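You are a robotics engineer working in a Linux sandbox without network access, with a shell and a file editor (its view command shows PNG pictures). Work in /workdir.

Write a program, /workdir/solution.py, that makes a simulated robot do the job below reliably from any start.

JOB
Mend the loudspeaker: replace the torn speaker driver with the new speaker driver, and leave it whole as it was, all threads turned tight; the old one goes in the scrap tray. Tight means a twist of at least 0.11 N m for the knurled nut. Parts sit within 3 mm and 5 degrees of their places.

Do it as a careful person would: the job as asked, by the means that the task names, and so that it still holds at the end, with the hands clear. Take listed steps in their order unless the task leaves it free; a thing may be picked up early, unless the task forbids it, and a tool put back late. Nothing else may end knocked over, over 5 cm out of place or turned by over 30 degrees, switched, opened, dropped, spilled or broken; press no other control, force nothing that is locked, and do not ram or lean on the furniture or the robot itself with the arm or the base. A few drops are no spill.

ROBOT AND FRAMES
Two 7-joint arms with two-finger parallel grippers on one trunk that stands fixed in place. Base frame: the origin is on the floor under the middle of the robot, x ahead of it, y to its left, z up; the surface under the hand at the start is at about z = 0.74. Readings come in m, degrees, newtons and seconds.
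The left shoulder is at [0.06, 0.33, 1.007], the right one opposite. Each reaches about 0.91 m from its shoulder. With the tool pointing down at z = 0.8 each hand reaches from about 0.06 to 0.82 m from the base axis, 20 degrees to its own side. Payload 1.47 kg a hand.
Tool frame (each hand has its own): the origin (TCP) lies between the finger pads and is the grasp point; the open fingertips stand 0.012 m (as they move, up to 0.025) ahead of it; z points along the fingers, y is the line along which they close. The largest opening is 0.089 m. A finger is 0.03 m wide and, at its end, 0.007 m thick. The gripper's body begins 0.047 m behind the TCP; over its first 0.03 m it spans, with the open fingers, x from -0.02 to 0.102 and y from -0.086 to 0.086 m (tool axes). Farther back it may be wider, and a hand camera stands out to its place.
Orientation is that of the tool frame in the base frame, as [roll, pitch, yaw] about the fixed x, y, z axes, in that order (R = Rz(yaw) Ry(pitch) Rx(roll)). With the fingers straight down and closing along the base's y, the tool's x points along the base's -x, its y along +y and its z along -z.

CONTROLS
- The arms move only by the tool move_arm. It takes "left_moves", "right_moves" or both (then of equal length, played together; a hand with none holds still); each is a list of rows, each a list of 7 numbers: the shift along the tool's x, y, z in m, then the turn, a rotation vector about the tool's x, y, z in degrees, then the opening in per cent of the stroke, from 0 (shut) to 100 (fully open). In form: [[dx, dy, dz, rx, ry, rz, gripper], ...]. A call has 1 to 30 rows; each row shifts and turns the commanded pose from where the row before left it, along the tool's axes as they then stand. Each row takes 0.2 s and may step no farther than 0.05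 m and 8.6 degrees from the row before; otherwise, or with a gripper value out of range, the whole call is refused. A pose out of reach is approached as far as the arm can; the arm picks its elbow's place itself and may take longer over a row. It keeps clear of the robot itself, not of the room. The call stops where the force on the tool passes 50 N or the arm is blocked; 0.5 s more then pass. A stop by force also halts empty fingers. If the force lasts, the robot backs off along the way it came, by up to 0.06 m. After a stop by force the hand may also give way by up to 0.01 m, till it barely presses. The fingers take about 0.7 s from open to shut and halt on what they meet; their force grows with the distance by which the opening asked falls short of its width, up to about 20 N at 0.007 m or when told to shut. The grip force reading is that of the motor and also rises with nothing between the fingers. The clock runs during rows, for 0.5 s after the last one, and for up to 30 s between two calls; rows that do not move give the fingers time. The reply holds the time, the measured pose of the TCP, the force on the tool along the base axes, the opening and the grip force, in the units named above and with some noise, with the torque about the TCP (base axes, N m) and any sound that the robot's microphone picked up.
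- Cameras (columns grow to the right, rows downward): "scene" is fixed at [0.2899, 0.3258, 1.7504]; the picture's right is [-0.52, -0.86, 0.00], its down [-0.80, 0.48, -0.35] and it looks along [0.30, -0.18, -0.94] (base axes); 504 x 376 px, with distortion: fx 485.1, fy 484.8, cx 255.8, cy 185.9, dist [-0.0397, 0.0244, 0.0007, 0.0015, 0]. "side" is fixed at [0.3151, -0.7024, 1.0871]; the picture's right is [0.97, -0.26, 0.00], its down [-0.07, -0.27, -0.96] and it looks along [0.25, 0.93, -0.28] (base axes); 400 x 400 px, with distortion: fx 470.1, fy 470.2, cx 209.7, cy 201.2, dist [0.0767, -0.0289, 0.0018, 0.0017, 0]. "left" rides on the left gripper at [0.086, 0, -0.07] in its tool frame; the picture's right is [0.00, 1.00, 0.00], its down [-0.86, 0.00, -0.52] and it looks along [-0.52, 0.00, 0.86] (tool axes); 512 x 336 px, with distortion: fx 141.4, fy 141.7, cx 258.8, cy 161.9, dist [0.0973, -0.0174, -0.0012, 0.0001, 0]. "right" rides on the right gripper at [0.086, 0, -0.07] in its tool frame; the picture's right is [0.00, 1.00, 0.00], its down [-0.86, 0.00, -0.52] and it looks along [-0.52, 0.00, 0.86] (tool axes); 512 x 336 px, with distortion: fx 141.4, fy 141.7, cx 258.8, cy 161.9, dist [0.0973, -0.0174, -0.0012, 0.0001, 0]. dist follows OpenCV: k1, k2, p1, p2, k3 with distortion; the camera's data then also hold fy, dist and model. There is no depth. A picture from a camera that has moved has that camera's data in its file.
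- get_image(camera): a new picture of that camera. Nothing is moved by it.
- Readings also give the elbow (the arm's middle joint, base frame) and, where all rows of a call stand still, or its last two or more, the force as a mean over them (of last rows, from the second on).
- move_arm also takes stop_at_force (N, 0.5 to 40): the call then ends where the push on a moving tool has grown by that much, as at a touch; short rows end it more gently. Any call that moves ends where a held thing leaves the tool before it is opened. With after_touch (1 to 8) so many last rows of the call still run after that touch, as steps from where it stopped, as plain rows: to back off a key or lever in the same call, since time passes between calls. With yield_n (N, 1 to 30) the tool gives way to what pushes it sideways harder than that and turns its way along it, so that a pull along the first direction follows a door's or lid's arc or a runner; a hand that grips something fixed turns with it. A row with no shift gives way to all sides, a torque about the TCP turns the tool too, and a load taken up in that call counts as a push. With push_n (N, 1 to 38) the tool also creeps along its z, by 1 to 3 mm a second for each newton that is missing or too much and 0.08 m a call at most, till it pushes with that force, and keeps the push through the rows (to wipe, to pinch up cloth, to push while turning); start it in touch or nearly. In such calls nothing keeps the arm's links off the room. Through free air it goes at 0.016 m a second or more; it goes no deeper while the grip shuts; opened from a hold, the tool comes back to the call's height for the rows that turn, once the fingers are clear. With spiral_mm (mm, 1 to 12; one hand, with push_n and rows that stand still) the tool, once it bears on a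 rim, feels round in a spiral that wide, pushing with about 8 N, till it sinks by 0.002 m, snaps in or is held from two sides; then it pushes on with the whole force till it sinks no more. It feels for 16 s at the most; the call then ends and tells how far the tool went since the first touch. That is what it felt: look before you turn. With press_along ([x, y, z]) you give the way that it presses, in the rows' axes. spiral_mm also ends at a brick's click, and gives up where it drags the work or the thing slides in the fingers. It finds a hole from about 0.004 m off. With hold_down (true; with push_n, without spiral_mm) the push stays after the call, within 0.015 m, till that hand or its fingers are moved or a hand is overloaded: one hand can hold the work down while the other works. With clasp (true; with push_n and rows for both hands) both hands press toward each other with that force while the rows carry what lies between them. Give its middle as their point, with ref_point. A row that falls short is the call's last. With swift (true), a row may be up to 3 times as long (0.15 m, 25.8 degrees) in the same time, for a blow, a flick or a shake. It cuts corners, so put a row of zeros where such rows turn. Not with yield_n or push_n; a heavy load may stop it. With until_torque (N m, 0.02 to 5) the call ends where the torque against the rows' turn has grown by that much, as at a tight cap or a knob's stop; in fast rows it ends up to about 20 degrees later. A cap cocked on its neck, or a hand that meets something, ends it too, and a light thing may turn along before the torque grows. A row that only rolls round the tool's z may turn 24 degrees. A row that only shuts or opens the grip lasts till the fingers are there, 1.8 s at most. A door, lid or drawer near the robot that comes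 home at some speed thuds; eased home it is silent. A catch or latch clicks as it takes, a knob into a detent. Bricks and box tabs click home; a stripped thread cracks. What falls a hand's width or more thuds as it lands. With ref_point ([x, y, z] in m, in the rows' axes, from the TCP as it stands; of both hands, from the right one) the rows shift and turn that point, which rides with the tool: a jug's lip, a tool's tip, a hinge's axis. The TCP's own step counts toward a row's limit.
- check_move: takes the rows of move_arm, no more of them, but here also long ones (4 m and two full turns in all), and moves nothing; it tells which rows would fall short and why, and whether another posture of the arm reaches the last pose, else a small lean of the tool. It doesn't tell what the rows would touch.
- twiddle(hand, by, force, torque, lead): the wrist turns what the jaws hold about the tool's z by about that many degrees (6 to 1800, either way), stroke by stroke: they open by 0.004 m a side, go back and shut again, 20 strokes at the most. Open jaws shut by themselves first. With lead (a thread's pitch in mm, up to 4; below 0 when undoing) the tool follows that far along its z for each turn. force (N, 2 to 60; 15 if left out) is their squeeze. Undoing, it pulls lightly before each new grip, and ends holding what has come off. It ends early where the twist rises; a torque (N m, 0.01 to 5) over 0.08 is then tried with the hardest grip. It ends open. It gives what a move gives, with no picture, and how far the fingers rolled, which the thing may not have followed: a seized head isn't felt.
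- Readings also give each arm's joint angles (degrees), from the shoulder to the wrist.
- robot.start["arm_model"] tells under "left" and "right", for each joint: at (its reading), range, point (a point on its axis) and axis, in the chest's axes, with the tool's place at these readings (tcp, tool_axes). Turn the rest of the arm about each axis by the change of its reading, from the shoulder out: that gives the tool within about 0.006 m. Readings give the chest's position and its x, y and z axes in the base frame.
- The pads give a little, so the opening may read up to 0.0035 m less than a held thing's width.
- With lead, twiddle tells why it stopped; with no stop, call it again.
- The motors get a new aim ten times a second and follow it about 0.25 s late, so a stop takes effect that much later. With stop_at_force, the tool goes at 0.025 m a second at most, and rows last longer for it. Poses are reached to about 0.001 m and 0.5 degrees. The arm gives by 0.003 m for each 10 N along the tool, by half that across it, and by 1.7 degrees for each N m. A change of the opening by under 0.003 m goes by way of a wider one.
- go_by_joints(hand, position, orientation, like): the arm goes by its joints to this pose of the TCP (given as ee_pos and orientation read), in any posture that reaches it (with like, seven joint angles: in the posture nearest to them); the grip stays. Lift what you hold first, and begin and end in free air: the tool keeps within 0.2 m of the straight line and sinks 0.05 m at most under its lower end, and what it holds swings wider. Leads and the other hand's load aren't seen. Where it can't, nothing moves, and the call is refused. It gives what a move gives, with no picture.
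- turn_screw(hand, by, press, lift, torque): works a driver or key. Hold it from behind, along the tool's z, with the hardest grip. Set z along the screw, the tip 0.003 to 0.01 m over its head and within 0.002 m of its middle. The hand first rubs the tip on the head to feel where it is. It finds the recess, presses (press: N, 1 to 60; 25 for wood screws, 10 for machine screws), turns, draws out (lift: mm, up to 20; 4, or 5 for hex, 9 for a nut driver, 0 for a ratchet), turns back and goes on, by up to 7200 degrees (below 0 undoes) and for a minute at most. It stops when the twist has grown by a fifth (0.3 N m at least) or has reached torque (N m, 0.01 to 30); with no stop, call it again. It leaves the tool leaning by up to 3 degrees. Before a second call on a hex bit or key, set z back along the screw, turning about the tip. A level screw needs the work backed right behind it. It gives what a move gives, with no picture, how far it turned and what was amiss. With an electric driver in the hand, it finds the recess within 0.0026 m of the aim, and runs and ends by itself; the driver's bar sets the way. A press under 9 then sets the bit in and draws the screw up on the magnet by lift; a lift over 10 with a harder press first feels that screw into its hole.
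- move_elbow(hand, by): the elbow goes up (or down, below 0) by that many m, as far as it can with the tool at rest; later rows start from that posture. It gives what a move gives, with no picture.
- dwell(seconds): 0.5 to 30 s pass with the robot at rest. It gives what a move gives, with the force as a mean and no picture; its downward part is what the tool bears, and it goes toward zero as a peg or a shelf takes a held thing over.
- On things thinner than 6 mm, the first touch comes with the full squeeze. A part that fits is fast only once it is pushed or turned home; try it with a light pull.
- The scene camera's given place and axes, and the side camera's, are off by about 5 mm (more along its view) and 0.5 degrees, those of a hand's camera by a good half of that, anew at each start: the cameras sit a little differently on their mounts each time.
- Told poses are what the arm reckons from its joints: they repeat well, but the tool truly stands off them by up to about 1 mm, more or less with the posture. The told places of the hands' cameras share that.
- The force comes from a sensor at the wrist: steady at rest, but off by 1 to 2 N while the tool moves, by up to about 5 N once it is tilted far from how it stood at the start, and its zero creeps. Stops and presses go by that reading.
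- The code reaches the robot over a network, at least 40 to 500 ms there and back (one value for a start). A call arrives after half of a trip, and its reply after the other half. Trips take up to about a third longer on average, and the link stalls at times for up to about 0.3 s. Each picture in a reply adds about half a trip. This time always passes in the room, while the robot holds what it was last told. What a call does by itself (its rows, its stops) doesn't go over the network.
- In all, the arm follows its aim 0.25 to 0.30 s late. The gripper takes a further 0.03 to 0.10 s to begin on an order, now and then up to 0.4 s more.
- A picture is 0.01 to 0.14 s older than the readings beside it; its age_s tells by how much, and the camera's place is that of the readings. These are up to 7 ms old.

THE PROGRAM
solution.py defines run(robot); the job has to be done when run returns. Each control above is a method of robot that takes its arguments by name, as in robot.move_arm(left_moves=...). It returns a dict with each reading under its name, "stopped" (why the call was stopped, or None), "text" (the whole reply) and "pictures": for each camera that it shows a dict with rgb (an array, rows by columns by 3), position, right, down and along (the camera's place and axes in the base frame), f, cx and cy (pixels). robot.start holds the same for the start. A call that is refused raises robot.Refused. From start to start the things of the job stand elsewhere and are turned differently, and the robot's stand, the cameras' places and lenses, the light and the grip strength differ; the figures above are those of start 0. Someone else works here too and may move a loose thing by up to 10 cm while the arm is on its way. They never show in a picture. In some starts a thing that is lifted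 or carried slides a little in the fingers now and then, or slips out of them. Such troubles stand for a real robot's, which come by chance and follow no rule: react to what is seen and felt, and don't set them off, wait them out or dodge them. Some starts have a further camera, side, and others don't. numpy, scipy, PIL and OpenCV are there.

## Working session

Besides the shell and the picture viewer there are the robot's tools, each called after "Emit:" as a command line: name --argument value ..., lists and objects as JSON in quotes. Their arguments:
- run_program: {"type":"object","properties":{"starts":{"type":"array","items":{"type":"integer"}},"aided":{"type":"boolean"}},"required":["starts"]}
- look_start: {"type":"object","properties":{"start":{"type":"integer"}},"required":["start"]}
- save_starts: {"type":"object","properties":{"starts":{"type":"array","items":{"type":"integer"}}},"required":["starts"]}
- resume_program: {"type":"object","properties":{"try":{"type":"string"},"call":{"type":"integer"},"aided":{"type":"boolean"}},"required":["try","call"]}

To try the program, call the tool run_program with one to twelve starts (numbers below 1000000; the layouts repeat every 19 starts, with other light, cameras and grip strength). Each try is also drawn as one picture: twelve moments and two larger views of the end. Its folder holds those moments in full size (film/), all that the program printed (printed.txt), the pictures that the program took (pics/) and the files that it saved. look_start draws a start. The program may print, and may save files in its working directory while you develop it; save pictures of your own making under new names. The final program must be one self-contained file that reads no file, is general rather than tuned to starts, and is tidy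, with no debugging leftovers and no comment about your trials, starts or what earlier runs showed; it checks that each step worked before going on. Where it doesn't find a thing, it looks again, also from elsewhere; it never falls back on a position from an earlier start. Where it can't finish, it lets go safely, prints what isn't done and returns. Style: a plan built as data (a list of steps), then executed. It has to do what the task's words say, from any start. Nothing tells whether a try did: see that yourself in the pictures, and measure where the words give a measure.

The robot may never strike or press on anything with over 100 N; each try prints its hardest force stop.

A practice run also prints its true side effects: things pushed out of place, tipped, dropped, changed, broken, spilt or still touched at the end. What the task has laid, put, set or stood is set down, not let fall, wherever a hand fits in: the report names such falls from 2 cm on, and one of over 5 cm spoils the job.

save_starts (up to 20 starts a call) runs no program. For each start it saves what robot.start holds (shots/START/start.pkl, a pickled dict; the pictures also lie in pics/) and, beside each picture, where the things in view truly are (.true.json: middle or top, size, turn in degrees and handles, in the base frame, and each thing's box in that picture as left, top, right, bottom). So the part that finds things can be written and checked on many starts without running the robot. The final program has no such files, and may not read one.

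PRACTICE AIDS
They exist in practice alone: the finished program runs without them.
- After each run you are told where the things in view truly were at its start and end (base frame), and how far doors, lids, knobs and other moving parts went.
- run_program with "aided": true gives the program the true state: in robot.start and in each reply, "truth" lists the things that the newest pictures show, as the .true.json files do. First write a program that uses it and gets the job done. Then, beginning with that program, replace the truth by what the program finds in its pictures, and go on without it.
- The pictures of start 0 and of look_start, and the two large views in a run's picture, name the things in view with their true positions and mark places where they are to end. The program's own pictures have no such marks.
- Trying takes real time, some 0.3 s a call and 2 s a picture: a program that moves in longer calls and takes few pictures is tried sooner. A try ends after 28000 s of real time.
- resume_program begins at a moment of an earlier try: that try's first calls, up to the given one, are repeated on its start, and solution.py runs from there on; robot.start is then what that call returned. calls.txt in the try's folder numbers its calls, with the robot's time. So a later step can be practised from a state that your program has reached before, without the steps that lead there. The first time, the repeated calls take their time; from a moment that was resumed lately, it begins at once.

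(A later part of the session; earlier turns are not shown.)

Emit:
run_program --starts '[19,20,21,22,23,25,26,28,30,31,32,33]' --aided true

```text
start 19: the program ran to its end; ended at 1302 s after 692 calls; force stops 0; side effects: none; picture: runs/029_start19/film.png
truly, at the start (base frame, m): loudspeaker cabinet middle [0.588, 0.153, 0.783], turned -124.0 degrees; new speaker driver middle [0.548, 0.477, 0.765], turned 170.0 degrees; speaker grille middle [0.606, 0.18, 0.828], turned -124.0 degrees; speaker scrap top [0.593, -0.145, 0.744], turned -104.0 degrees; scrap tray middle [0.593, -0.145, 0.754], turned -104.0 degrees; spares tray middle [0.562, 0.416, 0.747], turned -80.0 degrees
truly, at the end (base frame, m): loudspeaker cabinet middle [0.586, 0.153, 0.783], turned -124.0 degrees; new speaker driver middle [0.605, 0.179, 0.806], turned -124.0 degrees; speaker grille middle [0.605, 0.18, 0.829], turned -124.0 degrees; torn speaker driver middle [0.594, -0.148, 0.765], turned 76.0 degrees; speaker scrap top [0.593, -0.145, 0.744], turned -104.0 degrees
The loudspeaker is mended.

start 20: the program ran to its end; ended at 1416 s after 713 calls; force stops 0; side effects: none; picture: runs/029_start20/film.png
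truly, at the start (base frame, m): loudspeaker cabinet middle [0.717, 0.173, 0.783], turned -94.0 degrees; new speaker driver middle [0.497, 0.45, 0.761], turned 15.0 degrees; speaker grille middle [0.719, 0.205, 0.828], turned -94.0 degrees; speaker scrap top [0.597, -0.167, 0.744], turned -69.0 degrees; scrap tray middle [0.597, -0.167, 0.754], turned -69.0 degrees; spares tray middle [0.649, 0.476, 0.747], turned -106.0 degrees
truly, at the end (base frame, m): loudspeaker cabinet middle [0.716, 0.174, 0.783], turned -94.0 degrees; new speaker driver middle [0.717, 0.205, 0.806], turned -94.0 degrees; speaker grille middle [0.718, 0.206, 0.828], turned -94.0 degrees; torn speaker driver middle [0.593, -0.171, 0.765], turned -69.0 degrees; speaker scrap top [0.597, -0.167, 0.744], turned -69.0 degrees
The loudspeaker is mended.

start 21: the program ran to its end; ended at 1188 s after 672 calls; force stops 0; side effects: none; picture: runs/029_start21/film.png
truly, at the start (base frame, m): loudspeaker cabinet middle [0.528, 0.06, 0.783], turned -104.0 degrees; new speaker driver middle [0.719, 0.27, 0.761], turned 33.0 degrees; speaker grille middle [0.535, 0.091, 0.828], turned -104.0 degrees; speaker scrap top [0.614, -0.221, 0.744], turned -102.0 degrees; scrap tray middle [0.614, -0.221, 0.754], turned -102.0 degrees
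truly, at the end (base frame, m): loudspeaker cabinet middle [0.526, 0.061, 0.783], turned -103.0 degrees; new speaker driver middle [0.532, 0.092, 0.806], turned -103.0 degrees; speaker grille middle [0.533, 0.093, 0.828], turned -103.0 degrees; torn speaker driver middle [0.612, -0.218, 0.765], turned -102.0 degrees; speaker scrap top [0.614, -0.221, 0.744], turned -102.0 degrees
The loudspeaker is mended.

start 22: the program ran to its end; ended at 1193 s after 697 calls; force stops 0; side effects: none; picture: runs/029_start22/film.png
truly, at the start (base frame, m): loudspeaker cabinet middle [0.616, 0.158, 0.783], turned -132.0 degrees; new speaker driver middle [0.771, 0.427, 0.761], turned 99.0 degrees; speaker grille middle [0.638, 0.182, 0.828], turned -132.0 degrees; speaker scrap top [0.617, -0.114, 0.744], turned -107.0 degrees; spares tray middle [0.613, 0.468, 0.747], turned -96.0 degrees; scrap tray middle [0.617, -0.114, 0.754], turned -107.0 degrees; pilot bulb middle [0.7, 0.66, 0.765], turned -90.0 degrees
truly, at the end (base frame, m): loudspeaker cabinet middle [0.615, 0.158, 0.783], turned -132.0 degrees; new speaker driver middle [0.637, 0.182, 0.806], turned -132.0 degrees; speaker grille middle [0.637, 0.182, 0.828], turned -132.0 degrees; torn speaker driver middle [0.617, -0.113, 0.765], turned -107.0 degrees; speaker scrap top [0.617, -0.114, 0.744], turned -107.0 degrees
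The loudspeaker is mended.

start 23: the program ran to its end; ended at 1258 s after 697 calls; force stops 0; side effects: none; picture: runs/029_start23/film.png
truly, at the start (base frame, m): loudspeaker cabinet middle [0.465, 0.17, 0.783], turned -112.0 degrees; new speaker driver middle [0.486, 0.511, 0.761], turned -107.0 degrees; speaker grille middle [0.477, 0.199, 0.828], turned -112.0 degrees; speaker scrap top [0.558, -0.128, 0.744], turned -84.0 degrees; spares tray middle [0.617, 0.431, 0.747], turned -84.0 degrees; scrap tray middle [0.558, -0.128, 0.754], turned -84.0 degrees; loudspeaker leaflet middle [0.824, 0.163, 0.873], turned -95.0 degrees
truly, at the end (base frame, m): loudspeaker cabinet middle [0.462, 0.17, 0.783], turned -113.0 degrees; new speaker driver middle [0.475, 0.2, 0.806], turned -114.0 degrees; speaker grille middle [0.474, 0.199, 0.83], turned -113.0 degrees; torn speaker driver middle [0.559, -0.129, 0.765], turned 95.0 degrees; speaker scrap top [0.558, -0.128, 0.744], turned -84.0 degrees
The loudspeaker is mended.

start 25: the program ran to its end; ended at 1517 s after 713 calls; force stops 0; side effects: none; picture: runs/029_start25/film.png
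truly, at the start (base frame, m): loudspeaker cabinet middle [0.659, 0.136, 0.783], turned -131.0 degrees; new speaker driver middle [0.633, 0.494, 0.765], turned -83.0 degrees; speaker grille middle [0.681, 0.16, 0.828], turned -131.0 degrees; speaker scrap top [0.693, -0.163, 0.744], turned -99.0 degrees
truly, at the end (base frame, m): loudspeaker cabinet middle [0.659, 0.136, 0.783], turned -131.0 degrees; new speaker driver middle [0.68, 0.16, 0.806], turned -131.0 degrees; speaker grille middle [0.68, 0.16, 0.828], turned -131.0 degrees; torn speaker driver middle [0.694, -0.163, 0.765], turned 81.0 degrees; speaker scrap top [0.693, -0.163, 0.744], turned -99.0 degrees
The loudspeaker is mended.

start 26: the program ran to its end; ended at 424 s after 263 calls; force stops 0; side effects: none; picture: runs/029_start26/film.png
truly, at the start (base frame, m): loudspeaker cabinet middle [0.55, 0.23, 0.783], turned -120.0 degrees; new speaker driver middle [0.753, 0.416, 0.761], turned 136.0 degrees; speaker grille middle [0.566, 0.257, 0.828], turned -120.0 degrees; speaker scrap top [0.698, -0.047, 0.744], turned -87.0 degrees; scrap tray middle [0.698, -0.047, 0.754], turned -87.0 degrees; spares tray middle [0.661, 0.521, 0.747], turned -106.0 degrees
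truly, at the end (base frame, m): loudspeaker cabinet middle [0.55, 0.23, 0.783], turned -120.0 degrees; new speaker driver middle [0.753, 0.416, 0.761], turned 136.0 degrees; knurled nut middle [0.548, 0.305, 0.823], turned -145.0 degrees; knurled nut middle [0.611, 0.302, 0.826], turned -120.0 degrees; knurled nut middle [0.516, 0.252, 0.823], turned -143.0 degrees; knurled nut middle [0.584, 0.209, 0.823], turned -127.0 degrees; speaker grille middle [0.51, 0.467, 0.753], turned -100.0 degrees; torn speaker driver middle [0.566, 0.257, 0.806], turned -120.0 degrees; speaker scrap top [0.698, -0.047, 0.744], turned -87.0 degrees
Setback while trying to take nut 3 off: the nut is not in the fingers.
Setback while trying to take nut 3 off: the nut is not in the fingers.
Setback while trying to take nut 3 off: the nut is not in the fingers.
Setback while trying to take nut 3 off: the nut is not in the fingers.
Not done: take nut 3 off; take nut 4 off; put the torn driver in the scrap tray; put the new driver in; put nut 1 on; screw nut 1 down; put nut 2 on; screw nut 2 down; put nut 3 on; screw nut 3 down; put nut 4 on; screw nut 4 down; turn nut 1 tight; turn nut 2 tight; turn nut 3 tight; turn nut 4 tight; put the grille back; take the hands away

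start 28: the program ran to its end; ended at 1347 s after 702 calls; force stops 0; side effects: none; picture: runs/029_start28/film.png
truly, at the start (base frame, m): loudspeaker cabinet middle [0.54, 0.08, 0.783], turned -110.0 degrees; new speaker driver middle [0.606, 0.436, 0.765], turned -80.0 degrees; speaker grille middle [0.551, 0.11, 0.828], turned -110.0 degrees; speaker scrap top [0.597, -0.245, 0.744], turned -92.0 degrees; scrap tray middle [0.597, -0.245, 0.754], turned -92.0 degrees; spares tray middle [0.597, 0.383, 0.747], turned -70.0 degrees
truly, at the end (base frame, m): loudspeaker cabinet middle [0.539, 0.081, 0.783], turned -110.0 degrees; new speaker driver middle [0.55, 0.111, 0.806], turned 70.0 degrees; speaker grille middle [0.549, 0.111, 0.828], turned -110.0 degrees; torn speaker driver middle [0.601, -0.246, 0.765], turned -92.0 degrees; speaker scrap top [0.597, -0.245, 0.744], turned -92.0 degrees
The loudspeaker is mended.

start 30: the program ran to its end; ended at 135 s after 86 calls; force stops 0; side effects: none; picture: runs/029_start30/film.png
truly, at the start (base frame, m): loudspeaker cabinet middle [0.672, 0.047, 0.783], turned -55.0 degrees; new speaker driver middle [0.743, 0.273, 0.761], turned 172.0 degrees; speaker grille middle [0.654, 0.074, 0.828], turned -55.0 degrees; speaker scrap top [0.636, -0.239, 0.744], turned -58.0 degrees; scrap tray middle [0.636, -0.239, 0.754], turned -58.0 degrees
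truly, at the end (base frame, m): loudspeaker cabinet middle [0.672, 0.047, 0.783], turned -55.0 degrees; new speaker driver middle [0.743, 0.273, 0.761], turned 172.0 degrees; knurled nut middle [0.632, 0.134, 0.826], turned -55.0 degrees; speaker grille middle [0.643, 0.06, 0.838], turned -49.0 degrees; torn speaker driver middle [0.654, 0.074, 0.806], turned -55.0 degrees; speaker scrap top [0.636, -0.239, 0.744], turned -58.0 degrees
Setback while trying to take the grille off: the grille is not in the fingers.
Setback while trying to take the grille off: the grille is not in the fingers.
Setback while trying to take the grille off: the grille is not in the fingers.
Setback while trying to take the grille off: the grille is not in the fingers.
Not done: take the grille off; measure the open cabinet; take nut 1 off; take nut 2 off; take nut 3 off; take nut 4 off; put the torn driver in the scrap tray; put the new driver in; put nut 1 on; screw nut 1 down; put nut 2 on; screw nut 2 down; put nut 3 on; screw nut 3 down; put nut 4 on; screw nut 4 down; turn nut 1 tight; turn nut 2 tight; turn nut 3 tight; turn nut 4 tight; put the grille back; take the hands away

start 31: the program ran to its end; ended at 860 s after 490 calls; force stops 0; side effects: none; picture: runs/029_start31/film.png
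truly, at the start (base frame, m): loudspeaker cabinet middle [0.57, 0.087, 0.783], turned -100.0 degrees; new speaker driver middle [0.483, 0.42, 0.761], turned -38.0 degrees; speaker grille middle [0.576, 0.118, 0.828], turned -100.0 degrees; speaker scrap top [0.585, -0.19, 0.744], turned -103.0 degrees; scrap tray middle [0.585, -0.19, 0.754], turned -103.0 degrees
truly, at the end (base frame, m): loudspeaker cabinet middle [0.55, 0.084, 0.783], turned -112.0 degrees; new speaker driver middle [0.562, 0.114, 0.806], turned -112.0 degrees; knurled nut middle [0.542, 0.158, 0.822], turned -95.0 degrees; knurled nut middle [0.498, 0.145, 0.748], turned -141.0 degrees; knurled nut middle [0.428, 0.133, 0.746], turned -49.0 degrees; knurled nut middle [0.554, 0.05, 0.826], turned -80.0 degrees; speaker grille middle [0.44, 0.28, 0.753], turned 110.0 degrees; torn speaker driver middle [0.587, -0.19, 0.765], turned 77.0 degrees; speaker scrap top [0.585, -0.19, 0.744], turned -103.0 degrees
Setback while trying to put nut 2 on: the nut does not take the thread.
Setback while trying to put nut 2 on: the nut is not where it was put.
Setback while trying to put nut 2 on: the nut is not where it was put.
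Setback while trying to put nut 2 on: the nut is not where it was put.
Not done: put nut 2 on; screw nut 2 down; put nut 3 on; screw nut 3 down; put nut 4 on; screw nut 4 down; turn nut 1 tight; turn nut 2 tight; turn nut 3 tight; turn nut 4 tight; put the grille back; take the hands away

start 32: the program ran to its end; ended at 1395 s after 709 calls; force stops 0; side effects: none; picture: runs/029_start32/film.png
truly, at the start (base frame, m): loudspeaker cabinet middle [0.611, 0.114, 0.783], turned -110.0 degrees; new speaker driver middle [0.595, 0.455, 0.765], turned -21.0 degrees; speaker grille middle [0.622, 0.144, 0.828], turned -110.0 degrees; speaker scrap top [0.564, -0.222, 0.744], turned -104.0 degrees; scrap tray middle [0.564, -0.222, 0.754], turned -104.0 degrees
truly, at the end (base frame, m): loudspeaker cabinet middle [0.61, 0.114, 0.783], turned -110.0 degrees; new speaker driver middle [0.62, 0.145, 0.806], turned 71.0 degrees; speaker grille middle [0.62, 0.144, 0.828], turned -110.0 degrees; torn speaker driver middle [0.564, -0.216, 0.765], turned -104.0 degrees; speaker scrap top [0.564, -0.222, 0.744], turned -104.0 degrees
The loudspeaker is mended.

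start 33: the program ran to its end; ended at 1622 s after 829 calls; force stops 0; side effects: none; picture: runs/029_start33/film.png
truly, at the start (base frame, m): loudspeaker cabinet middle [0.558, 0.125, 0.783], turned -101.0 degrees; new speaker driver middle [0.65, 0.482, 0.765], turned 166.0 degrees; speaker grille middle [0.564, 0.156, 0.828], turned -101.0 degrees; speaker scrap top [0.602, -0.194, 0.744], turned -62.0 degrees; spares tray middle [0.642, 0.427, 0.747], turned -109.0 degrees; scrap tray middle [0.602, -0.194, 0.754], turned -62.0 degrees
truly, at the end (base frame, m): loudspeaker cabinet middle [0.558, 0.126, 0.783], turned -101.0 degrees; new speaker driver middle [0.65, 0.482, 0.765], turned 166.0 degrees; knurled nut middle [0.531, 0.196, 0.823], turned -105.0 degrees; knurled nut middle [0.61, 0.182, 0.823], turned -105.0 degrees; knurled nut middle [0.519, 0.132, 0.823], turned -158.0 degrees; knurled nut middle [0.597, 0.117, 0.823], turned -169.0 degrees; speaker grille middle [0.486, 0.396, 0.753], turned 80.0 degrees; torn speaker driver middle [0.465, -0.09, 0.762], turned -100.0 degrees; speaker scrap top [0.602, -0.194, 0.744], turned -62.0 degrees
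Setback while trying to put the torn driver in the scrap tray: the torn driver is not where it was seen.
Setback while trying to put the torn driver in the scrap tray: the torn driver is not where it was seen.
Setback while trying to put the torn driver in the scrap tray: the torn driver is not where it was seen.
Setback while trying to put the torn driver in the scrap tray: the torn driver is not where it was seen.
Not done: put the torn driver in the scrap tray; put the new driver in; put nut 1 on; screw nut 1 down; put nut 2 on; screw nut 2 down; put nut 3 on; screw nut 3 down; put nut 4 on; screw nut 4 down; turn nut 1 tight; turn nut 2 tight; turn nut 3 tight; turn nut 4 tight; put the grille back; take the hands away
```

```bash
cd /workdir; ls; wc -l parts/*; cat parts/1_head.py parts/2_vision.py
```

```text
__pycache__
build.sh
cam.py
devcfg.py
e1.py
exp.sh
kin.py
lg.sh
lib.py
mont.py
my
orth.py
parts
parts_bak1
pics
runs
shots
solution.py
start0
t1.py
t10.py
t11.py
t12.py
t2.py
t3.py
t4.py
t5.py
t6.py
t7.py
t8.py
t9.py
vm.py
vt.py
   42 parts/1_head.py
  339 parts/2_vision.py
  228 parts/3_motion.py
  585 parts/4_job.py
   46 parts/5_plan.py
   79 parts/8_dev.py
   18 parts/collect.py
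 1337 total
"""Mend the loudspeaker: grille off, nuts off, driver exchanged, nuts on and tight, grille on.

Lengths are in metres and angles in degrees. A place is (x, y, z, yaw) in the base frame.
"""
from collections import namedtuple
from contextlib import suppress

import cv2
import numpy as np
from scipy.spatial.transform import Rotation

TABLE = 0.74
BAFFLE = 0.815


class Setback(Exception):
    """A step did not work out; it may be tried again."""


def wrap(angle):
    return (angle + 180.0) % 360.0 - 180.0


def about_z(yaw):
    return Rotation.from_euler("z", yaw, degrees=True).as_matrix()


def pointing_down(yaw):
    """Tool axes with the fingers straight down and the tool's x at this yaw."""
    return about_z(yaw) @ np.diag([1.0, -1.0, -1.0])


def from_place(place, points):
    """Points of a thing's own frame, in the base frame."""
    return np.asarray(points) @ about_z(place[3]).T + place[:3]


def into_place(place, points):
    """Points of the base frame, in a thing's own frame."""
    return (np.asarray(points) - place[:3]) @ about_z(place[3])


# ------------------------------------------------------------------------------------ pictures

def ramp(values, low, high):
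    return np.clip((values - low) / (high - low), 0.0, 1.0)


class View:
    """One picture with its camera. `mount` is the camera's own small shift and turn."""

    def __init__(self, picture, mount=None, tool=None, width=0.0):
        self.position = np.array(picture["position"], float)
        left, _, right = np.linalg.svd([picture["right"], picture["down"], picture["along"]])
        self.axes = left @ right
        self.focal = np.array([picture["f"], picture.get("fy", picture["f"])])
        self.centre = np.array([picture["cx"], picture["cy"]])
        self.lens = np.array(picture.get("dist", np.zeros(5)), float)
        self.mount = np.zeros(6) if mount is None else mount
        rgb = np.asarray(picture["rgb"], np.float32) + 4.0
        self.widest = min(4.5, 1.3 * np.sum((np.array(rgb.shape[1::-1]) / 2 / self.focal) ** 2))
        self.clear = np.ones(rgb.shape[:2], np.float32)
        if tool is not None:
            self.hide_gripper(tool, width)
        self.maps = self.tints(rgb / self.mat_colour(rgb))

    def project(self, points, mount=None):
        mount = self.mount if mount is None else mount
        local = (np.asarray(points) - self.position) @ self.axes.T
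        local = local + np.cross(mount[3:], local) + mount[:3]
        x, y = np.moveaxis(local[..., :2] / np.maximum(local[..., 2:], 1e-4), -1, 0)
        k1, k2, p1, p2, k3 = self.lens
        r2 = np.minimum(x * x + y * y, self.widest)
        gain = 1 + k1 * r2 + k2 * r2 ** 2 + k3 * r2 ** 3 + 2 * np.clip(p1 * y + p2 * x, -0.1, 0.1)
        return np.stack([x * gain + p2 * r2, y * gain + p1 * r2], -1) * self.focal + self.centre

    def hide_gripper(self, tool, width):
        position, axes = tool
        half = width / 2 - 0.001
        tip = 0.026 - 110 * max(0.0, width - 0.03) ** 3.2
        self.clear[int(self.project(position + axes @ (0.028, 0, -0.047))[1]) - 3:] = 0.0
        pad = [(half, tip), (half + 0.010, tip), (half, tip - 0.06), (half + 0.024, tip - 0.05)]
        link = [(half, tip - 0.06), (half + 0.024, tip - 0.05), (0.09, -0.06), (0.04, -0.06)]
        for side in (-1, 1):
            for part in (pad, link):
                corners = np.array([(x, side * y, z) for x in (-0.015, 0.015) for y, z in part])
                self.hide(corners @ axes.T + position)

    def hide(self, corners):
        """Disregard the part of the picture that a solid with these corners covers."""
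        outline = cv2.convexHull(np.clip(self.project(corners), -2000, 2000).astype(np.int32))
        cv2.fillConvexPoly(self.clear, outline, 0.0)
        cv2.polylines(self.clear, [outline], True, 0.0, 6)

    def mat_colour(self, rgb):
        """The colour of the grey work mat: the commonest pale grey at table height."""
        x, y = np.mgrid[0.25:0.85:0.005, -0.3:0.6:0.005]
        pixels = self.project(np.stack([x, y, np.full_like(x, TABLE)], -1))
        colours = self.sample(rgb, pixels)[self.sample(self.clear, pixels) > 0.99]
        if len(colours) < 200:
            colours = rgb[self.clear > 0.99]
        shares = colours / colours.mean(axis=1, keepdims=True)
        grey, near = np.ones(3), np.ones(len(colours), bool)
        for tolerance in (0.16, 0.09, 0.05):
            closer = np.abs(shares - grey).max(axis=1) < tolerance
            near = closer if closer.sum() > 20 else near
            grey = np.median(shares[near], axis=0)
        return (grey * np.median(colours[near].mean(axis=1))).astype(np.float32)

    @staticmethod
    def tints(rgb):
        """Maps of the picture: two plain channels for edges, and how well each tint fits (0 to 1)."""
        red, green, blue = np.moveaxis(cv2.GaussianBlur(rgb, (0, 0), 0.7), -1, 0)
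        light = (red + green + blue) / 3
        warm, ruddy = (red - blue) / (red + blue), (red - green) / (red + green)
        neutral = 1 - ramp(np.maximum(np.abs(warm), np.abs(ruddy)), 0.05, 0.13)
        yellowish = ramp((green - blue) / np.maximum(red - blue, 0.02), 0.10, 0.22)
        return {"light": rgb.mean(axis=2), "warm": rgb[..., 0] - rgb[..., 2],
                "neutral": neutral,
                "wood": ramp(warm, 0.07, 0.18) * yellowish,
                "red": ramp(ruddy, 0.14, 0.26) * (1 - yellowish),
                "blue": ramp(-warm, 0.15, 0.32),
                "dark": (1 - ramp(light, 0.55, 0.9)) * (1 - ramp(np.abs(warm), 0.2, 0.45)),
                "pale": neutral * ramp(light, 0.55, 0.85)}

    @staticmethod
    def sample(image, pixels):
        pixels = np.clip(pixels, -9999, 9999).astype(np.float32)
        return cv2.remap(image, pixels[..., 0], pixels[..., 1], cv2.INTER_LINEAR)

    def from_above(self, name, points, unseen):
        """A map's values at a grid of points, with `unseen` where the picture does not show them."""
        pixels = self.project(points)
        return np.where(self.sample(self.clear, pixels) > 0.99, self.sample(self.maps[name], pixels), unseen)


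# ------------------------------------------------------------------------------ what things look like

# A patch is a set of points of a thing that show a tint, or that are darker than those `beside` them.
# An edge is a stretch of its outline, which runs from `bottom` to `top`, and across which a channel
# rises outward (1), falls (-1) or does either (0). A thing's foot is how far it reaches under its origin.
Patch = namedtuple("Patch", "tint height points beside", defaults=[None])
Edge = namedtuple("Edge", "points normals bottom top channel rise")
Thing = namedtuple("Thing", "name size foot patches edges")
Fit = namedtuple("Fit", "place tilt share")


def box(x_low, x_high, half_width, spacing=0.003):
    """Points round a rectangle, with their outward normals."""
    def along(low, high):
        return np.linspace(low + 0.003, high - 0.003, max(2, int((high - low) / spacing)))
    rows = [(x, side * half_width, 0, side) for side in (-1, 1) for x in along(x_low, x_high)]
    rows += [(x, y, side, 0) for x, side in ((x_low, -1), (x_high, 1)) for y in along(-half_width, half_width)]
    return np.array(rows)[:, :2], np.array(rows)[:, 2:]


def oval(middle, half_length, half_width, count=48):
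    """Points round an ellipse, with their outward normals."""
    angles = np.linspace(0, 2 * np.pi, count, endpoint=False)
    ring = np.stack([np.cos(angles), np.sin(angles)], -1)
    normals = ring / (half_length, half_width)
    return ring * (half_length, half_width) + middle, normals / np.linalg.norm(normals, axis=1)[:, None]


def line(x_low, x_high, y=0.0):
    return np.array([(x, y) for x in np.linspace(x_low, x_high, 9)])


# The cabinet's frame has its origin on the baffle, in the middle of the driver's seat; x points to the
# tweeter. A driver's origin is under the middle of its plate, the grille's under the middle of its rim.
STUDS = np.array([(0.062, 0.017), (-0.062, -0.017), (0.062, -0.017), (-0.062, 0.017)])
STUD_HEIGHT, PLATE, MAGNET, GRILLE_HEIGHT, NUT_HEIGHT = 0.012, 0.003, 0.030, 0.026, 0.017

CABINET = Thing(
    "cabinet", (0.28, 0.11), BAFFLE - TABLE,
    [Patch("wood", 0.0, np.vstack([line(-0.09, 0.16, y) for y in (-0.0505, 0.0505)])),
     Patch("wood", 0.0, np.array([(x, y) for x in (-0.1035, 0.168) for y in (-0.04, -0.02, 0.02, 0.04)])),
     Patch("neutral", 0.0, box(-0.09, 0.156, 0.038, 0.02)[0]),
     Patch("light", 0.002, oval((0.132, 0), 0.019, 0.019, 10)[0],
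           np.array([(0.133, 0), (0.156, -0.023), (0.156, 0.023), (0.109, -0.025), (0.109, 0.025)]))],
    [Edge(*box(-0.099, 0.1635, 0.0457), 0.0, 0.0, "warm", 1),
     Edge(*oval((0.132, 0), 0.0262, 0.0262), 0.0, 0.002, "light", 1)])
GRILLE = Thing(
    "grille", (0.19, 0.059), 0.0,
    [Patch("neutral", GRILLE_HEIGHT, np.vstack([line(-0.09, 0.09, y) for y in (-0.022, 0.022)])),
     *[Patch("light", GRILLE_HEIGHT, line(-0.08, 0.08, 0.021 * y), line(-0.08, 0.08, 0.042 * y)) for y in (-1, 1)],
     *[Patch("light", GRILLE_HEIGHT, line(-0.02, 0.02, 0.089 * x)[:, ::-1], line(-0.02, 0.02, 0.104 * x)[:, ::-1])
       for x in (-1, 1)]],
    [Edge(*box(-0.0954, 0.0954, 0.0295), 0.0, GRILLE_HEIGHT, "light", 1)])
CLOSED_CABINET = CABINET._replace(edges=CABINET.edges + GRILLE.edges)
OPEN_CABINET = CABINET._replace(edges=CABINET.edges + [
    Edge(*box(0.080, 0.092, 0.026, 0.002), 0.0, 0.004, "light", 1),
    Edge(*box(-0.092, -0.080, 0.026, 0.002), 0.0, 0.004, "light", 1)])


def driver(name, cone_tint, cone_rise):
    cone = np.vstack([oval((0, 0), 0.025, 0.011, 12)[0], line(0.012, 0.028), line(-0.028, -0.012)])
    ears = np.vstack([line(0.052, 0.066, y) * (x, 1) for x in (-1, 1) for y in (-0.01, 0.01)])
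    return Thing(
        name, (0.144, 0.052), MAGNET,
        [Patch(cone_tint, 0.011, cone), Patch("dark", 0.012, oval((0, 0), 0.040, 0.020, 20)[0]),
         Patch("pale", PLATE, ears)],
        [Edge(*oval((0, 0), 0.033, 0.017), 0.011, 0.011, "warm", cone_rise),
         Edge(*oval((0, 0), 0.044, 0.022), PLATE, 0.012, "light", 1),
         Edge(*box(-0.072, 0.072, 0.026), 0.0, PLATE, "light", 0)])


NEW_DRIVER, TORN_DRIVER = driver("new driver", "blue", 1), driver("torn driver", "wood", -1)
SCRAP_TRAY = Thing(
    "scrap tray", (0.2, 0.13), 0.0,
    [Patch("red", 0.028, box(-0.092, 0.092, 0.057, 0.02)[0]),
     Patch("red", 0.004, np.vstack([line(-0.07, 0.07, y) for y in (-0.042, 0.042)])),
     Patch("neutral", 0.02, box(-0.115, 0.115, 0.08, 0.02)[0])],
    [Edge(*box(-0.1, 0.1, 0.065), 0.0, 0.028, "warm", -1)])


# ---------------------------------------------------------------------------------- finding things

def grid(middle, half_x, half_y, step):
    x, y = np.meshgrid(np.arange(-half_x, half_x, step), np.arange(-half_y, half_y, step), indexing="ij")
    return np.stack([x + middle[0], y + middle[1], np.zeros_like(x)], -1)


def search(view, thing, height, near=None):
    """The place at which a thing's tints fit best, and how well (0 to 1): anywhere, or near a place."""
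    if near is None:
        middle, half, step, yaws = (0.58, 0.12), (0.36, 0.56), 0.004, np.arange(-180, 180, 4)
    else:
        middle, half, step, yaws = near, (0.12, 0.12), 0.003, near[3] + np.arange(-88, 92, 4)
    margin = int(0.19 / step)
    points = grid(middle, half[0] + margin * step, half[1] + margin * step, step)
    rows, columns = points.shape[0] - 2 * margin, points.shape[1] - 2 * margin
    layers = [view.from_above(patch.tint, points + (0, 0, height + patch.height), np.float32(0.3))
              for patch in thing.patches]

    def mean(layer, spots, yaw):
        cells = margin + np.round(spots @ about_z(yaw)[:2, :2].T / step).astype(int)
        return sum(layer[i:i + rows, j:j + columns] for i, j in cells) / len(cells)

    best = (0.0, np.array([*middle[:2], height, 0.0]))
    for yaw in yaws:
        score = np.ones((rows, columns), np.float32)
        for patch, layer in zip(thing.patches, layers):
            value = mean(layer, patch.points, yaw)
            if patch.beside is not None:
                value = 1.2 * np.sqrt(np.sqrt(np.maximum(0.0, 0.95 - value / mean(layer, patch.beside, yaw))))
            score *= value
        i, j = np.unravel_index(score.argmax(), score.shape)
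        if score[i, j] > best[0]:
            best = (float(score[i, j]), np.array([*points[i + margin, j + margin, :2], height, yaw]))
    return best[1], best[0]


def trace(view, edge, origin, axes, span):
    """Look for an edge within `span` pixels of where a pose puts it.

    Returns the edge's points in view (in the thing's frame), the directions across it in the picture, the
    pixels where it was found, a weight that is zero where it was not, and which points are on the thing's ends.
    """
    camera = (view.position - origin) @ axes
    facing = np.sum((camera[:2] - edge.points) * edge.normals, axis=1) > 0
    local = np.column_stack([edge.points, np.where(facing, edge.bottom, edge.top)])
    sideways = 0.0005 * np.column_stack([edge.normals[:, 1], -edge.normals[:, 0], np.zeros(len(local))])
    pixels = view.project(local @ axes.T + origin)
    along = view.project((local + sideways) @ axes.T + origin) - pixels
    along /= np.linalg.norm(along, axis=1)[:, None] + 1e-9
    across = along[:, ::-1] * (1, -1)
    offsets = np.arange(-span - 1, span + 1.01, 0.5)
    strip = pixels[:, None] + offsets[None, :, None] * across[:, None]
    shown = view.sample(view.clear, strip).min(axis=1) > 0.99
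    profile = sum(view.sample(view.maps[edge.channel], strip + k * along[:, None]) for k in (-1, 0, 1)) / 3
    slope = profile[:, 4:] - profile[:, :-4] + profile[:, 3:-1] - profile[:, 1:-3]
    slope = slope * edge.rise if edge.rise else np.abs(slope)
    offsets = offsets[2:-2]
    peak = np.argmax(slope * (1 - 0.4 * (offsets / span) ** 2), axis=1)
    index = np.arange(len(peak))
    for _ in range(2):
        peak = np.clip(peak, 1, len(offsets) - 2)
        peak = peak + np.argmax([slope[index, peak + k] for k in (-1, 0, 1)], axis=0) - 1
    inner = np.clip(peak, 1, len(offsets) - 2)
    before, top, after = (slope[index, inner + k] for k in (-1, 0, 1))
    found = offsets[inner] + 0.25 * np.clip((after - before) / np.maximum(2 * top - before - after, 1e-6), -1, 1)
    weight = ramp(top, 0.05, 0.25) * (peak == inner)
    endwise = np.abs(edge.normals[:, 0]) > 0.7
    return [column[shown] for column in (local, across, pixels + found[:, None] * across, weight, endwise)]


FLAT = (0.02, 0.02, 1e-5, 1e-5, 1e-5, 0.2)
LEVEL = (0.02, 0.02, 0.002, 1e-5, 1e-5, 0.2)
MOUNT_PLAY = np.array([0.002] * 3 + [0.004] * 3)


def refine(views, thing, place, play=FLAT, spans=(6, 4, 2.5, 2), calibrate=False):
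    """Fit a thing's edges to the pictures, starting from a place.

    `play` is how far it may shift along and turn (radians) about its own axes. With `calibrate`, the
    mount of the camera that took the pictures is fitted too, and corrected.
    """
    scale = np.concatenate([play, MOUNT_PLAY]) if calibrate else np.array(play)
    values = np.concatenate([np.zeros(6), views[0].mount / MOUNT_PLAY])[:len(scale)]

    def pose(values):
        change = values[:6] * scale[:6]
        return from_place(place, change[:3]), about_z(place[3]) @ Rotation.from_rotvec(change[3:]).as_matrix()

    def misses(values):
        origin, axes = pose(values)
        mount = values[6:] * MOUNT_PLAY if calibrate else None
        return np.concatenate([np.sum((view.project(local @ axes.T + origin, mount) - found) * across, axis=1)
                               for view, (local, across, found, *_) in zip(views, traces)])

    for span in spans:
        traces = [[np.concatenate(column) for column in
                   zip(*(trace(view, edge, *pose(values), span) for edge in thing.edges))] for view in views]
        weights, endwise = (np.concatenate([columns[k] for columns in traces]) for k in (3, 4))
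        if np.count_nonzero(weights) < 12:
            return Fit(place, 0.0, 0.0)
        now = misses(values)
        slopes = np.column_stack([(misses(values + 0.01 * unit) - now) / 0.01 for unit in np.eye(len(values))])
        step = np.zeros(len(values))
        for softness in span * np.array([1.0, 0.5, 0.3, 0.2, 0.2, 0.2]):
            trust = weights / (1 + ((now + slopes @ step) / softness) ** 2) ** 2
            step = -np.linalg.solve(slopes.T @ (trust[:, None] * slopes) + np.eye(len(values)),
                                    slopes.T @ (trust * now) + values)
        values = values + step
        if calibrate:
            views[0].mount[:] = values[6:] * MOUNT_PLAY
    origin, axes = pose(values)
    good = (weights > 0.2) & (np.abs(misses(values)) < 0.8)
    share = sum(np.sum(good & group) / (np.sum(group) + 1) for group in (endwise, ~endwise)) / 2
    return Fit(np.append(origin, np.degrees(np.arctan2(axes[1, 0], axes[0, 0]))),
               np.degrees(np.arccos(min(1.0, axes[2, 2]))), share)


def find_bore(view, point, half):
    """The darkest small dot near a point, at that point's height: its place and its contrast (0 to 1)."""
    step, margin = 0.0003, 30
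    points = grid(point, half + margin * step, half + margin * step, step) + (0, 0, point[2])
    light = view.from_above("light", points, np.nan)
    unseen = cv2.dilate(np.isnan(light).astype(np.uint8), np.ones((31, 31), np.uint8)) > 0
    light = np.nan_to_num(light, nan=1.0).astype(np.float32)
    dot, smooth = cv2.GaussianBlur(light, (0, 0), 0.0010 / step), cv2.GaussianBlur(light, (0, 0), 0.0006 / step)
    ring = np.array([np.roll(smooth, tuple(shift), (0, 1))
                     for shift in np.round(oval((0, 0), 0.0045, 0.0045, 12)[0] / step).astype(int)])
    contrast = np.where(unseen, 0.0, 1 - dot / np.sort(ring, axis=0)[1])[margin:-margin, margin:-margin]
    i, j = np.add(np.unravel_index(contrast.argmax(), contrast.shape), margin)
    near = np.s_[i - 10:i + 11, j - 10:j + 11]
    depth = np.maximum(0.0, (dot[i, j] + np.median(ring[:, i, j])) / 2 - smooth[near]) + 1e-9
    return np.sum(points[near] * depth[..., None], axis=(0, 1)) / depth.sum(), float(contrast.max())


def corners_of(thing, place):
    """Points that span a thing's outline."""
    return from_place(place, [(*point, height) for edge in thing.edges for point in edge.points
                              for height in (edge.bottom, edge.top)])


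def outside(place, size, points):
    """How far points lie outside a thing's footprint; 0 inside it."""
    flat = np.asarray(points)[..., :2] - place[:2]
    return np.linalg.norm(np.maximum(np.abs(flat @ about_z(place[3])[:2, :2]) - np.divide(size, 2), 0), axis=-1)


def mat_clearance(views, points, step, footprints):
    """For a grid of points on the table: how far each is from the nearest spot that is not bare mat."""
    votes, seen = 0.0, 0.0
    for view in views:
        light, neutral = (view.from_above(name, points, np.nan) for name in ("light", "neutral"))
        steepness = (view.position[2] - TABLE) / np.linalg.norm(points - view.position, axis=-1)
        weight = np.isfinite(light) * steepness ** 4
        votes = votes + weight * ((neutral > 0.5) & (light > 0.55) & (light < 1.28))
        seen = seen + weight
    bare = votes > 0.5 * seen + 0.01
    for place, size in footprints:
        bare &= outside(place, size, points) > 0
    _, labels, stats, _ = cv2.connectedComponentsWithStats(
        cv2.morphologyEx(bare.astype(np.uint8), cv2.MORPH_OPEN, np.ones((3, 3), np.uint8)), connectivity=4)
    mat = labels == 1 + np.argmax(stats[1:, cv2.CC_STAT_AREA])
    return step * cv2.distanceTransform(np.pad(mat, 1).astype(np.uint8), cv2.DIST_L2, 5)[1:-1, 1:-1]
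```

```bash
cd /workdir; cat parts/3_motion.py
```

```text
# ------------------------------------------------------------------------------------- one arm

STROKE = 0.0888
REACH = 0.70
CLEAR_HEIGHT = 0.91
UPPER_ARM, FOREARM = (0.293, 0.0525), (0.3425, 0.0775)
WRIST = (0.076, 0.247)


def fingertips(width):
    """How far the fingertips stand ahead of the TCP at an opening."""
    return np.interp(width, (0.0, 0.014, 0.027, 0.040, 0.052, 0.059, 0.071, 0.089),
                     (0.024, 0.025, 0.025, 0.0241, 0.0225, 0.0212, 0.0184, 0.012))


class Arm:
    """One arm with its gripper and camera. It keeps track of the commanded pose (the aim)."""

    def __init__(self, robot, side):
        self.robot, self.side = robot, side
        self.sign = 1 if side == "left" else -1
        self.shoulder = np.array([0.06, 0.33 * self.sign, 1.007])
        self.reply = robot.start
        self.datum = np.zeros(3)
        self.aim, self.axes = self.pose()
        self.opening = min(STROKE, self.read("grip_width"))
        camera = robot.start["pictures"][side]
        self.eye = (np.array(camera["position"]) - self.aim) @ self.axes
        self.eye_axes = {name: np.array(camera[name]) @ self.axes for name in ("right", "down", "along")}
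        self.mount = np.zeros(6)
        self.aim_is_sure = True

    def read(self, name):
        return self.reply[f"{self.side}_{name}"]

    def pose(self):
        axes = Rotation.from_euler("xyz", self.read("orientation"), degrees=True).as_matrix()
        return self.read("ee_pos") - self.datum, axes

    def place(self):
        position, axes = self.pose()
        return np.append(position, np.degrees(np.arctan2(axes[1, 0], axes[0, 0])))

    @property
    def yaw(self):
        return np.degrees(np.arctan2(self.axes[1, 0], self.axes[0, 0]))

    def distance(self, point):
        return np.linalg.norm(np.asarray(point[:2]) - self.shoulder[:2])

    def bearing(self, point):
        """The yaw at which the wrist is in the middle of its range with the tool at this point."""
        return np.degrees(np.arctan2(point[1] - self.shoulder[1], point[0] - self.shoulder[0]))

    def wrist(self):
        """How far the wrist is twisted from the middle of its range."""
        return wrap(self.yaw - self.bearing(self.aim))

    def easy_yaw(self, point, yaw):
        """This yaw or its opposite, whichever twists the wrist less."""
        return wrap(yaw if abs(wrap(yaw - self.bearing(point))) <= 90 else yaw + 180)

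    def within_reach(self, point):
        """The point, drawn toward the shoulder as far as its height calls for."""
        rise = point[2] + WRIST[1] - self.shoulder[2]
        span = np.hypot(*UPPER_ARM) + np.hypot(*FOREARM) - 0.008
        limit = np.sqrt(span ** 2 - rise ** 2) + WRIST[0]
        share = min(1.0, limit / self.distance(point))
        return np.append(self.shoulder[:2] + share * (point[:2] - self.shoulder[:2]), point[2])

    def posture(self, point, yaw):
        """Joint angles that hold the tool there, pointing down, with the elbow up."""
        out, rise = self.distance(point) - WRIST[0], point[2] + WRIST[1] - self.shoulder[2]
        upper, fore, span = np.hypot(*UPPER_ARM), np.hypot(*FOREARM), np.hypot(out, rise)
        at_shoulder = np.arccos(min(1.0, (upper ** 2 + span ** 2 - fore ** 2) / (2 * upper * span)))
        at_wrist = np.arccos(min(1.0, (fore ** 2 + span ** 2 - upper ** 2) / (2 * fore * span)))
        lean = np.arctan2(out, rise)
        second = np.degrees(lean - at_shoulder - np.arctan2(*UPPER_ARM[::-1]))
        both = np.degrees(lean + at_wrist + np.arctan2(*FOREARM[::-1]))
        bearing = self.bearing(point)
        return [-self.sign * bearing, second, 0, both - second, 0, 180 - both,
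                self.sign * wrap(yaw - bearing)]

    def row(self, shift=(0, 0, 0), turn=(0, 0, 0)):
        return [*map(float, shift), *map(float, turn), float(100 * self.opening / STROKE)]

    def rows_to(self, position, axes, step):
        turn = Rotation.from_matrix(self.axes.T @ axes).as_rotvec(degrees=True)
        shift = position - self.aim
        count = int(np.ceil(max(np.linalg.norm(shift) / step, np.linalg.norm(turn) / 8.0, 1)))
        rows, now = [], self.axes
        for _ in range(count):
            rows.append(self.row(now.T @ shift / count, turn / count))
            now = now @ Rotation.from_rotvec(turn / count, degrees=True).as_matrix()
        return rows

    def rows_turning(self, angle, per_row=24.0):
        """Rows that roll the tool about its own axis; a positive angle is anticlockwise from above."""
        count = int(np.ceil(abs(angle) / per_row - 1e-6))
        return [self.row(turn=(0, 0, -angle / count)) for _ in range(count)]

    def play(self, rows, **options):
        """Run the rows. Returns why they were cut short, or None."""
        for first in range(0, len(rows), 30):
            part, start = rows[first:first + 30], self.aim
            self.reply = self.robot.move_arm(**{f"{self.side}_moves": part}, **options)
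            for row in part:
                self.aim = self.aim + self.axes @ row[:3]
                self.axes = self.axes @ Rotation.from_rotvec(row[3:6], degrees=True).as_matrix()
            stopped = self.reply["stopped"]
            position, way = self.pose()[0], self.aim - start
            if stopped and "row's line" in stopped and way @ way > 1e-8:
                self.aim = start + way * (way @ (position - start)) / (way @ way)
            elif stopped or "push_n" in options or np.linalg.norm(position - self.aim) > 0.004:
                self.resync()
            if stopped:
                return stopped
        return None

    def resync(self):
        """Take the measured pose for the aim, after a move that did not end where it was told to."""
        self.aim, self.axes = self.pose()
        self.aim_is_sure = False

    def move(self, position, axes=None, step=0.04, **options):
        """Go straight to a pose."""
        position = np.array(position[:3], float)
        axes = self.axes if axes is None else axes
        return self.play(self.rows_to(position, axes, step), **options)

    def glide(self, position, yaw=None, step=0.04):
        """Go straight through free air, pointing down, and make sure of having arrived."""
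        position = np.array(position[:3], float)
        yaw = self.yaw if yaw is None else yaw
        twist = wrap(yaw - self.bearing(position)) - self.wrist()
        if abs(twist) > 30:
            self.play(self.rows_turning(twist))
        for _ in range(2):
            stopped = self.move(position, pointing_down(yaw), step)
            if stopped:
                raise Setback(f"the {self.side} arm was {stopped}")
            if self.miss(position, yaw) < 0.0013:
                return
            self.resync()
        if self.miss(position, yaw) > 0.004:
            raise Setback(f"the {self.side} hand cannot get to {np.round(position, 3)}")

    def miss(self, position, yaw):
        """How far the tool is off a pose, counting 0.002 for each degree."""
        here, axes = self.pose()
        angle = Rotation.from_matrix(axes.T @ pointing_down(yaw)).magnitude()
        return max(np.linalg.norm(here - position), 0.002 * np.degrees(angle))

    def travel(self, position, yaw):
        """Go by the joints, which also restores the elbow-up posture and a known aim."""
        position = np.array(position[:3], float)
        try:
            self.reply = self.robot.go_by_joints(
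                hand=self.side, position=(position + self.datum).tolist(),
                orientation=[180.0, 0.0, float(wrap(yaw))],
                like=[float(angle) for angle in self.posture(position, yaw)])
        except self.robot.Refused:
            return self.glide(position, yaw)
        if self.reply["stopped"] or self.miss(position, yaw) > 0.004:
            self.resync()
            raise Setback(f"the {self.side} arm did not arrive: {self.reply['stopped']}")
        self.aim, self.axes, self.aim_is_sure = position, pointing_down(yaw), True

    def hover(self, point, height, yaw):
        """Go up to a height that is well clear of everything, and over a point."""
        self.rise(min(height, CLEAR_HEIGHT))
        position = self.within_reach(np.append(point[:2], height))
        if np.linalg.norm(position[:2] - self.aim[:2]) > 0.12:
            self.rise(CLEAR_HEIGHT)
            self.glide(self.within_reach(np.append(point[:2], max(height, CLEAR_HEIGHT))), yaw)
        if self.miss(position, yaw) > 0.0013:
            self.glide(position, yaw)
        if not self.aim_is_sure or abs(self.read("joint angles")[2]) > 20:
            self.travel(position, yaw)

    def rest(self):
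        """Stand aside, off the table and out of the other arm's way."""
        position = np.array([0.25, 0.55 * self.sign, 1.08])
        if self.miss(position, 0.0) > 0.01:
            self.rise(1.03)
            self.travel(position, 0.0)

    def rise(self, height, step=0.04):
        """Go straight up to at least this height."""
        if self.aim[2] < height:
            return self.move(self.within_reach(np.append(self.aim[:2], height)), step=step)

    def lower(self, height, force=3.0, step=0.003):
        """Go straight down to this height or to a touch. Returns whether it touched."""
        return self.move([*self.aim[:2], height], step=step, stop_at_force=force) is not None

    def fingers(self, opening):
        """Set the opening and return the width that the fingers come to."""
        self.opening = opening
        self.play([self.row()])
        return self.read("grip_width")

    def load(self):
        """The upward force on the resting tool."""
        self.play([self.row()] * 3)
        return self.read("mean force")[2]

    def heard(self, sound):
        return any(line.startswith("heard") and sound in line for line in self.reply["text"].splitlines())

    def twist(self):
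        """The anticlockwise torque on the resting tool, as a mean of several readings."""
        readings = [self.read("ft_torque")[2]]
        for _ in range(3):
            self.play([self.row()])
            readings.append(self.read("ft_torque")[2])
        return np.mean(readings)

    def look(self):
        """A picture, placed by the tool's own readings, so that what is seen and what is felt agree."""
        self.play([self.row()])
        position, axes = self.pose()
        picture = dict(self.robot.get_image(camera=self.side)["pictures"][self.side],
                       position=position + axes @ self.eye,
                       **{name: axes @ axis for name, axis in self.eye_axes.items()})
        return View(picture, self.mount, (position, axes), self.read("grip_width"))
```

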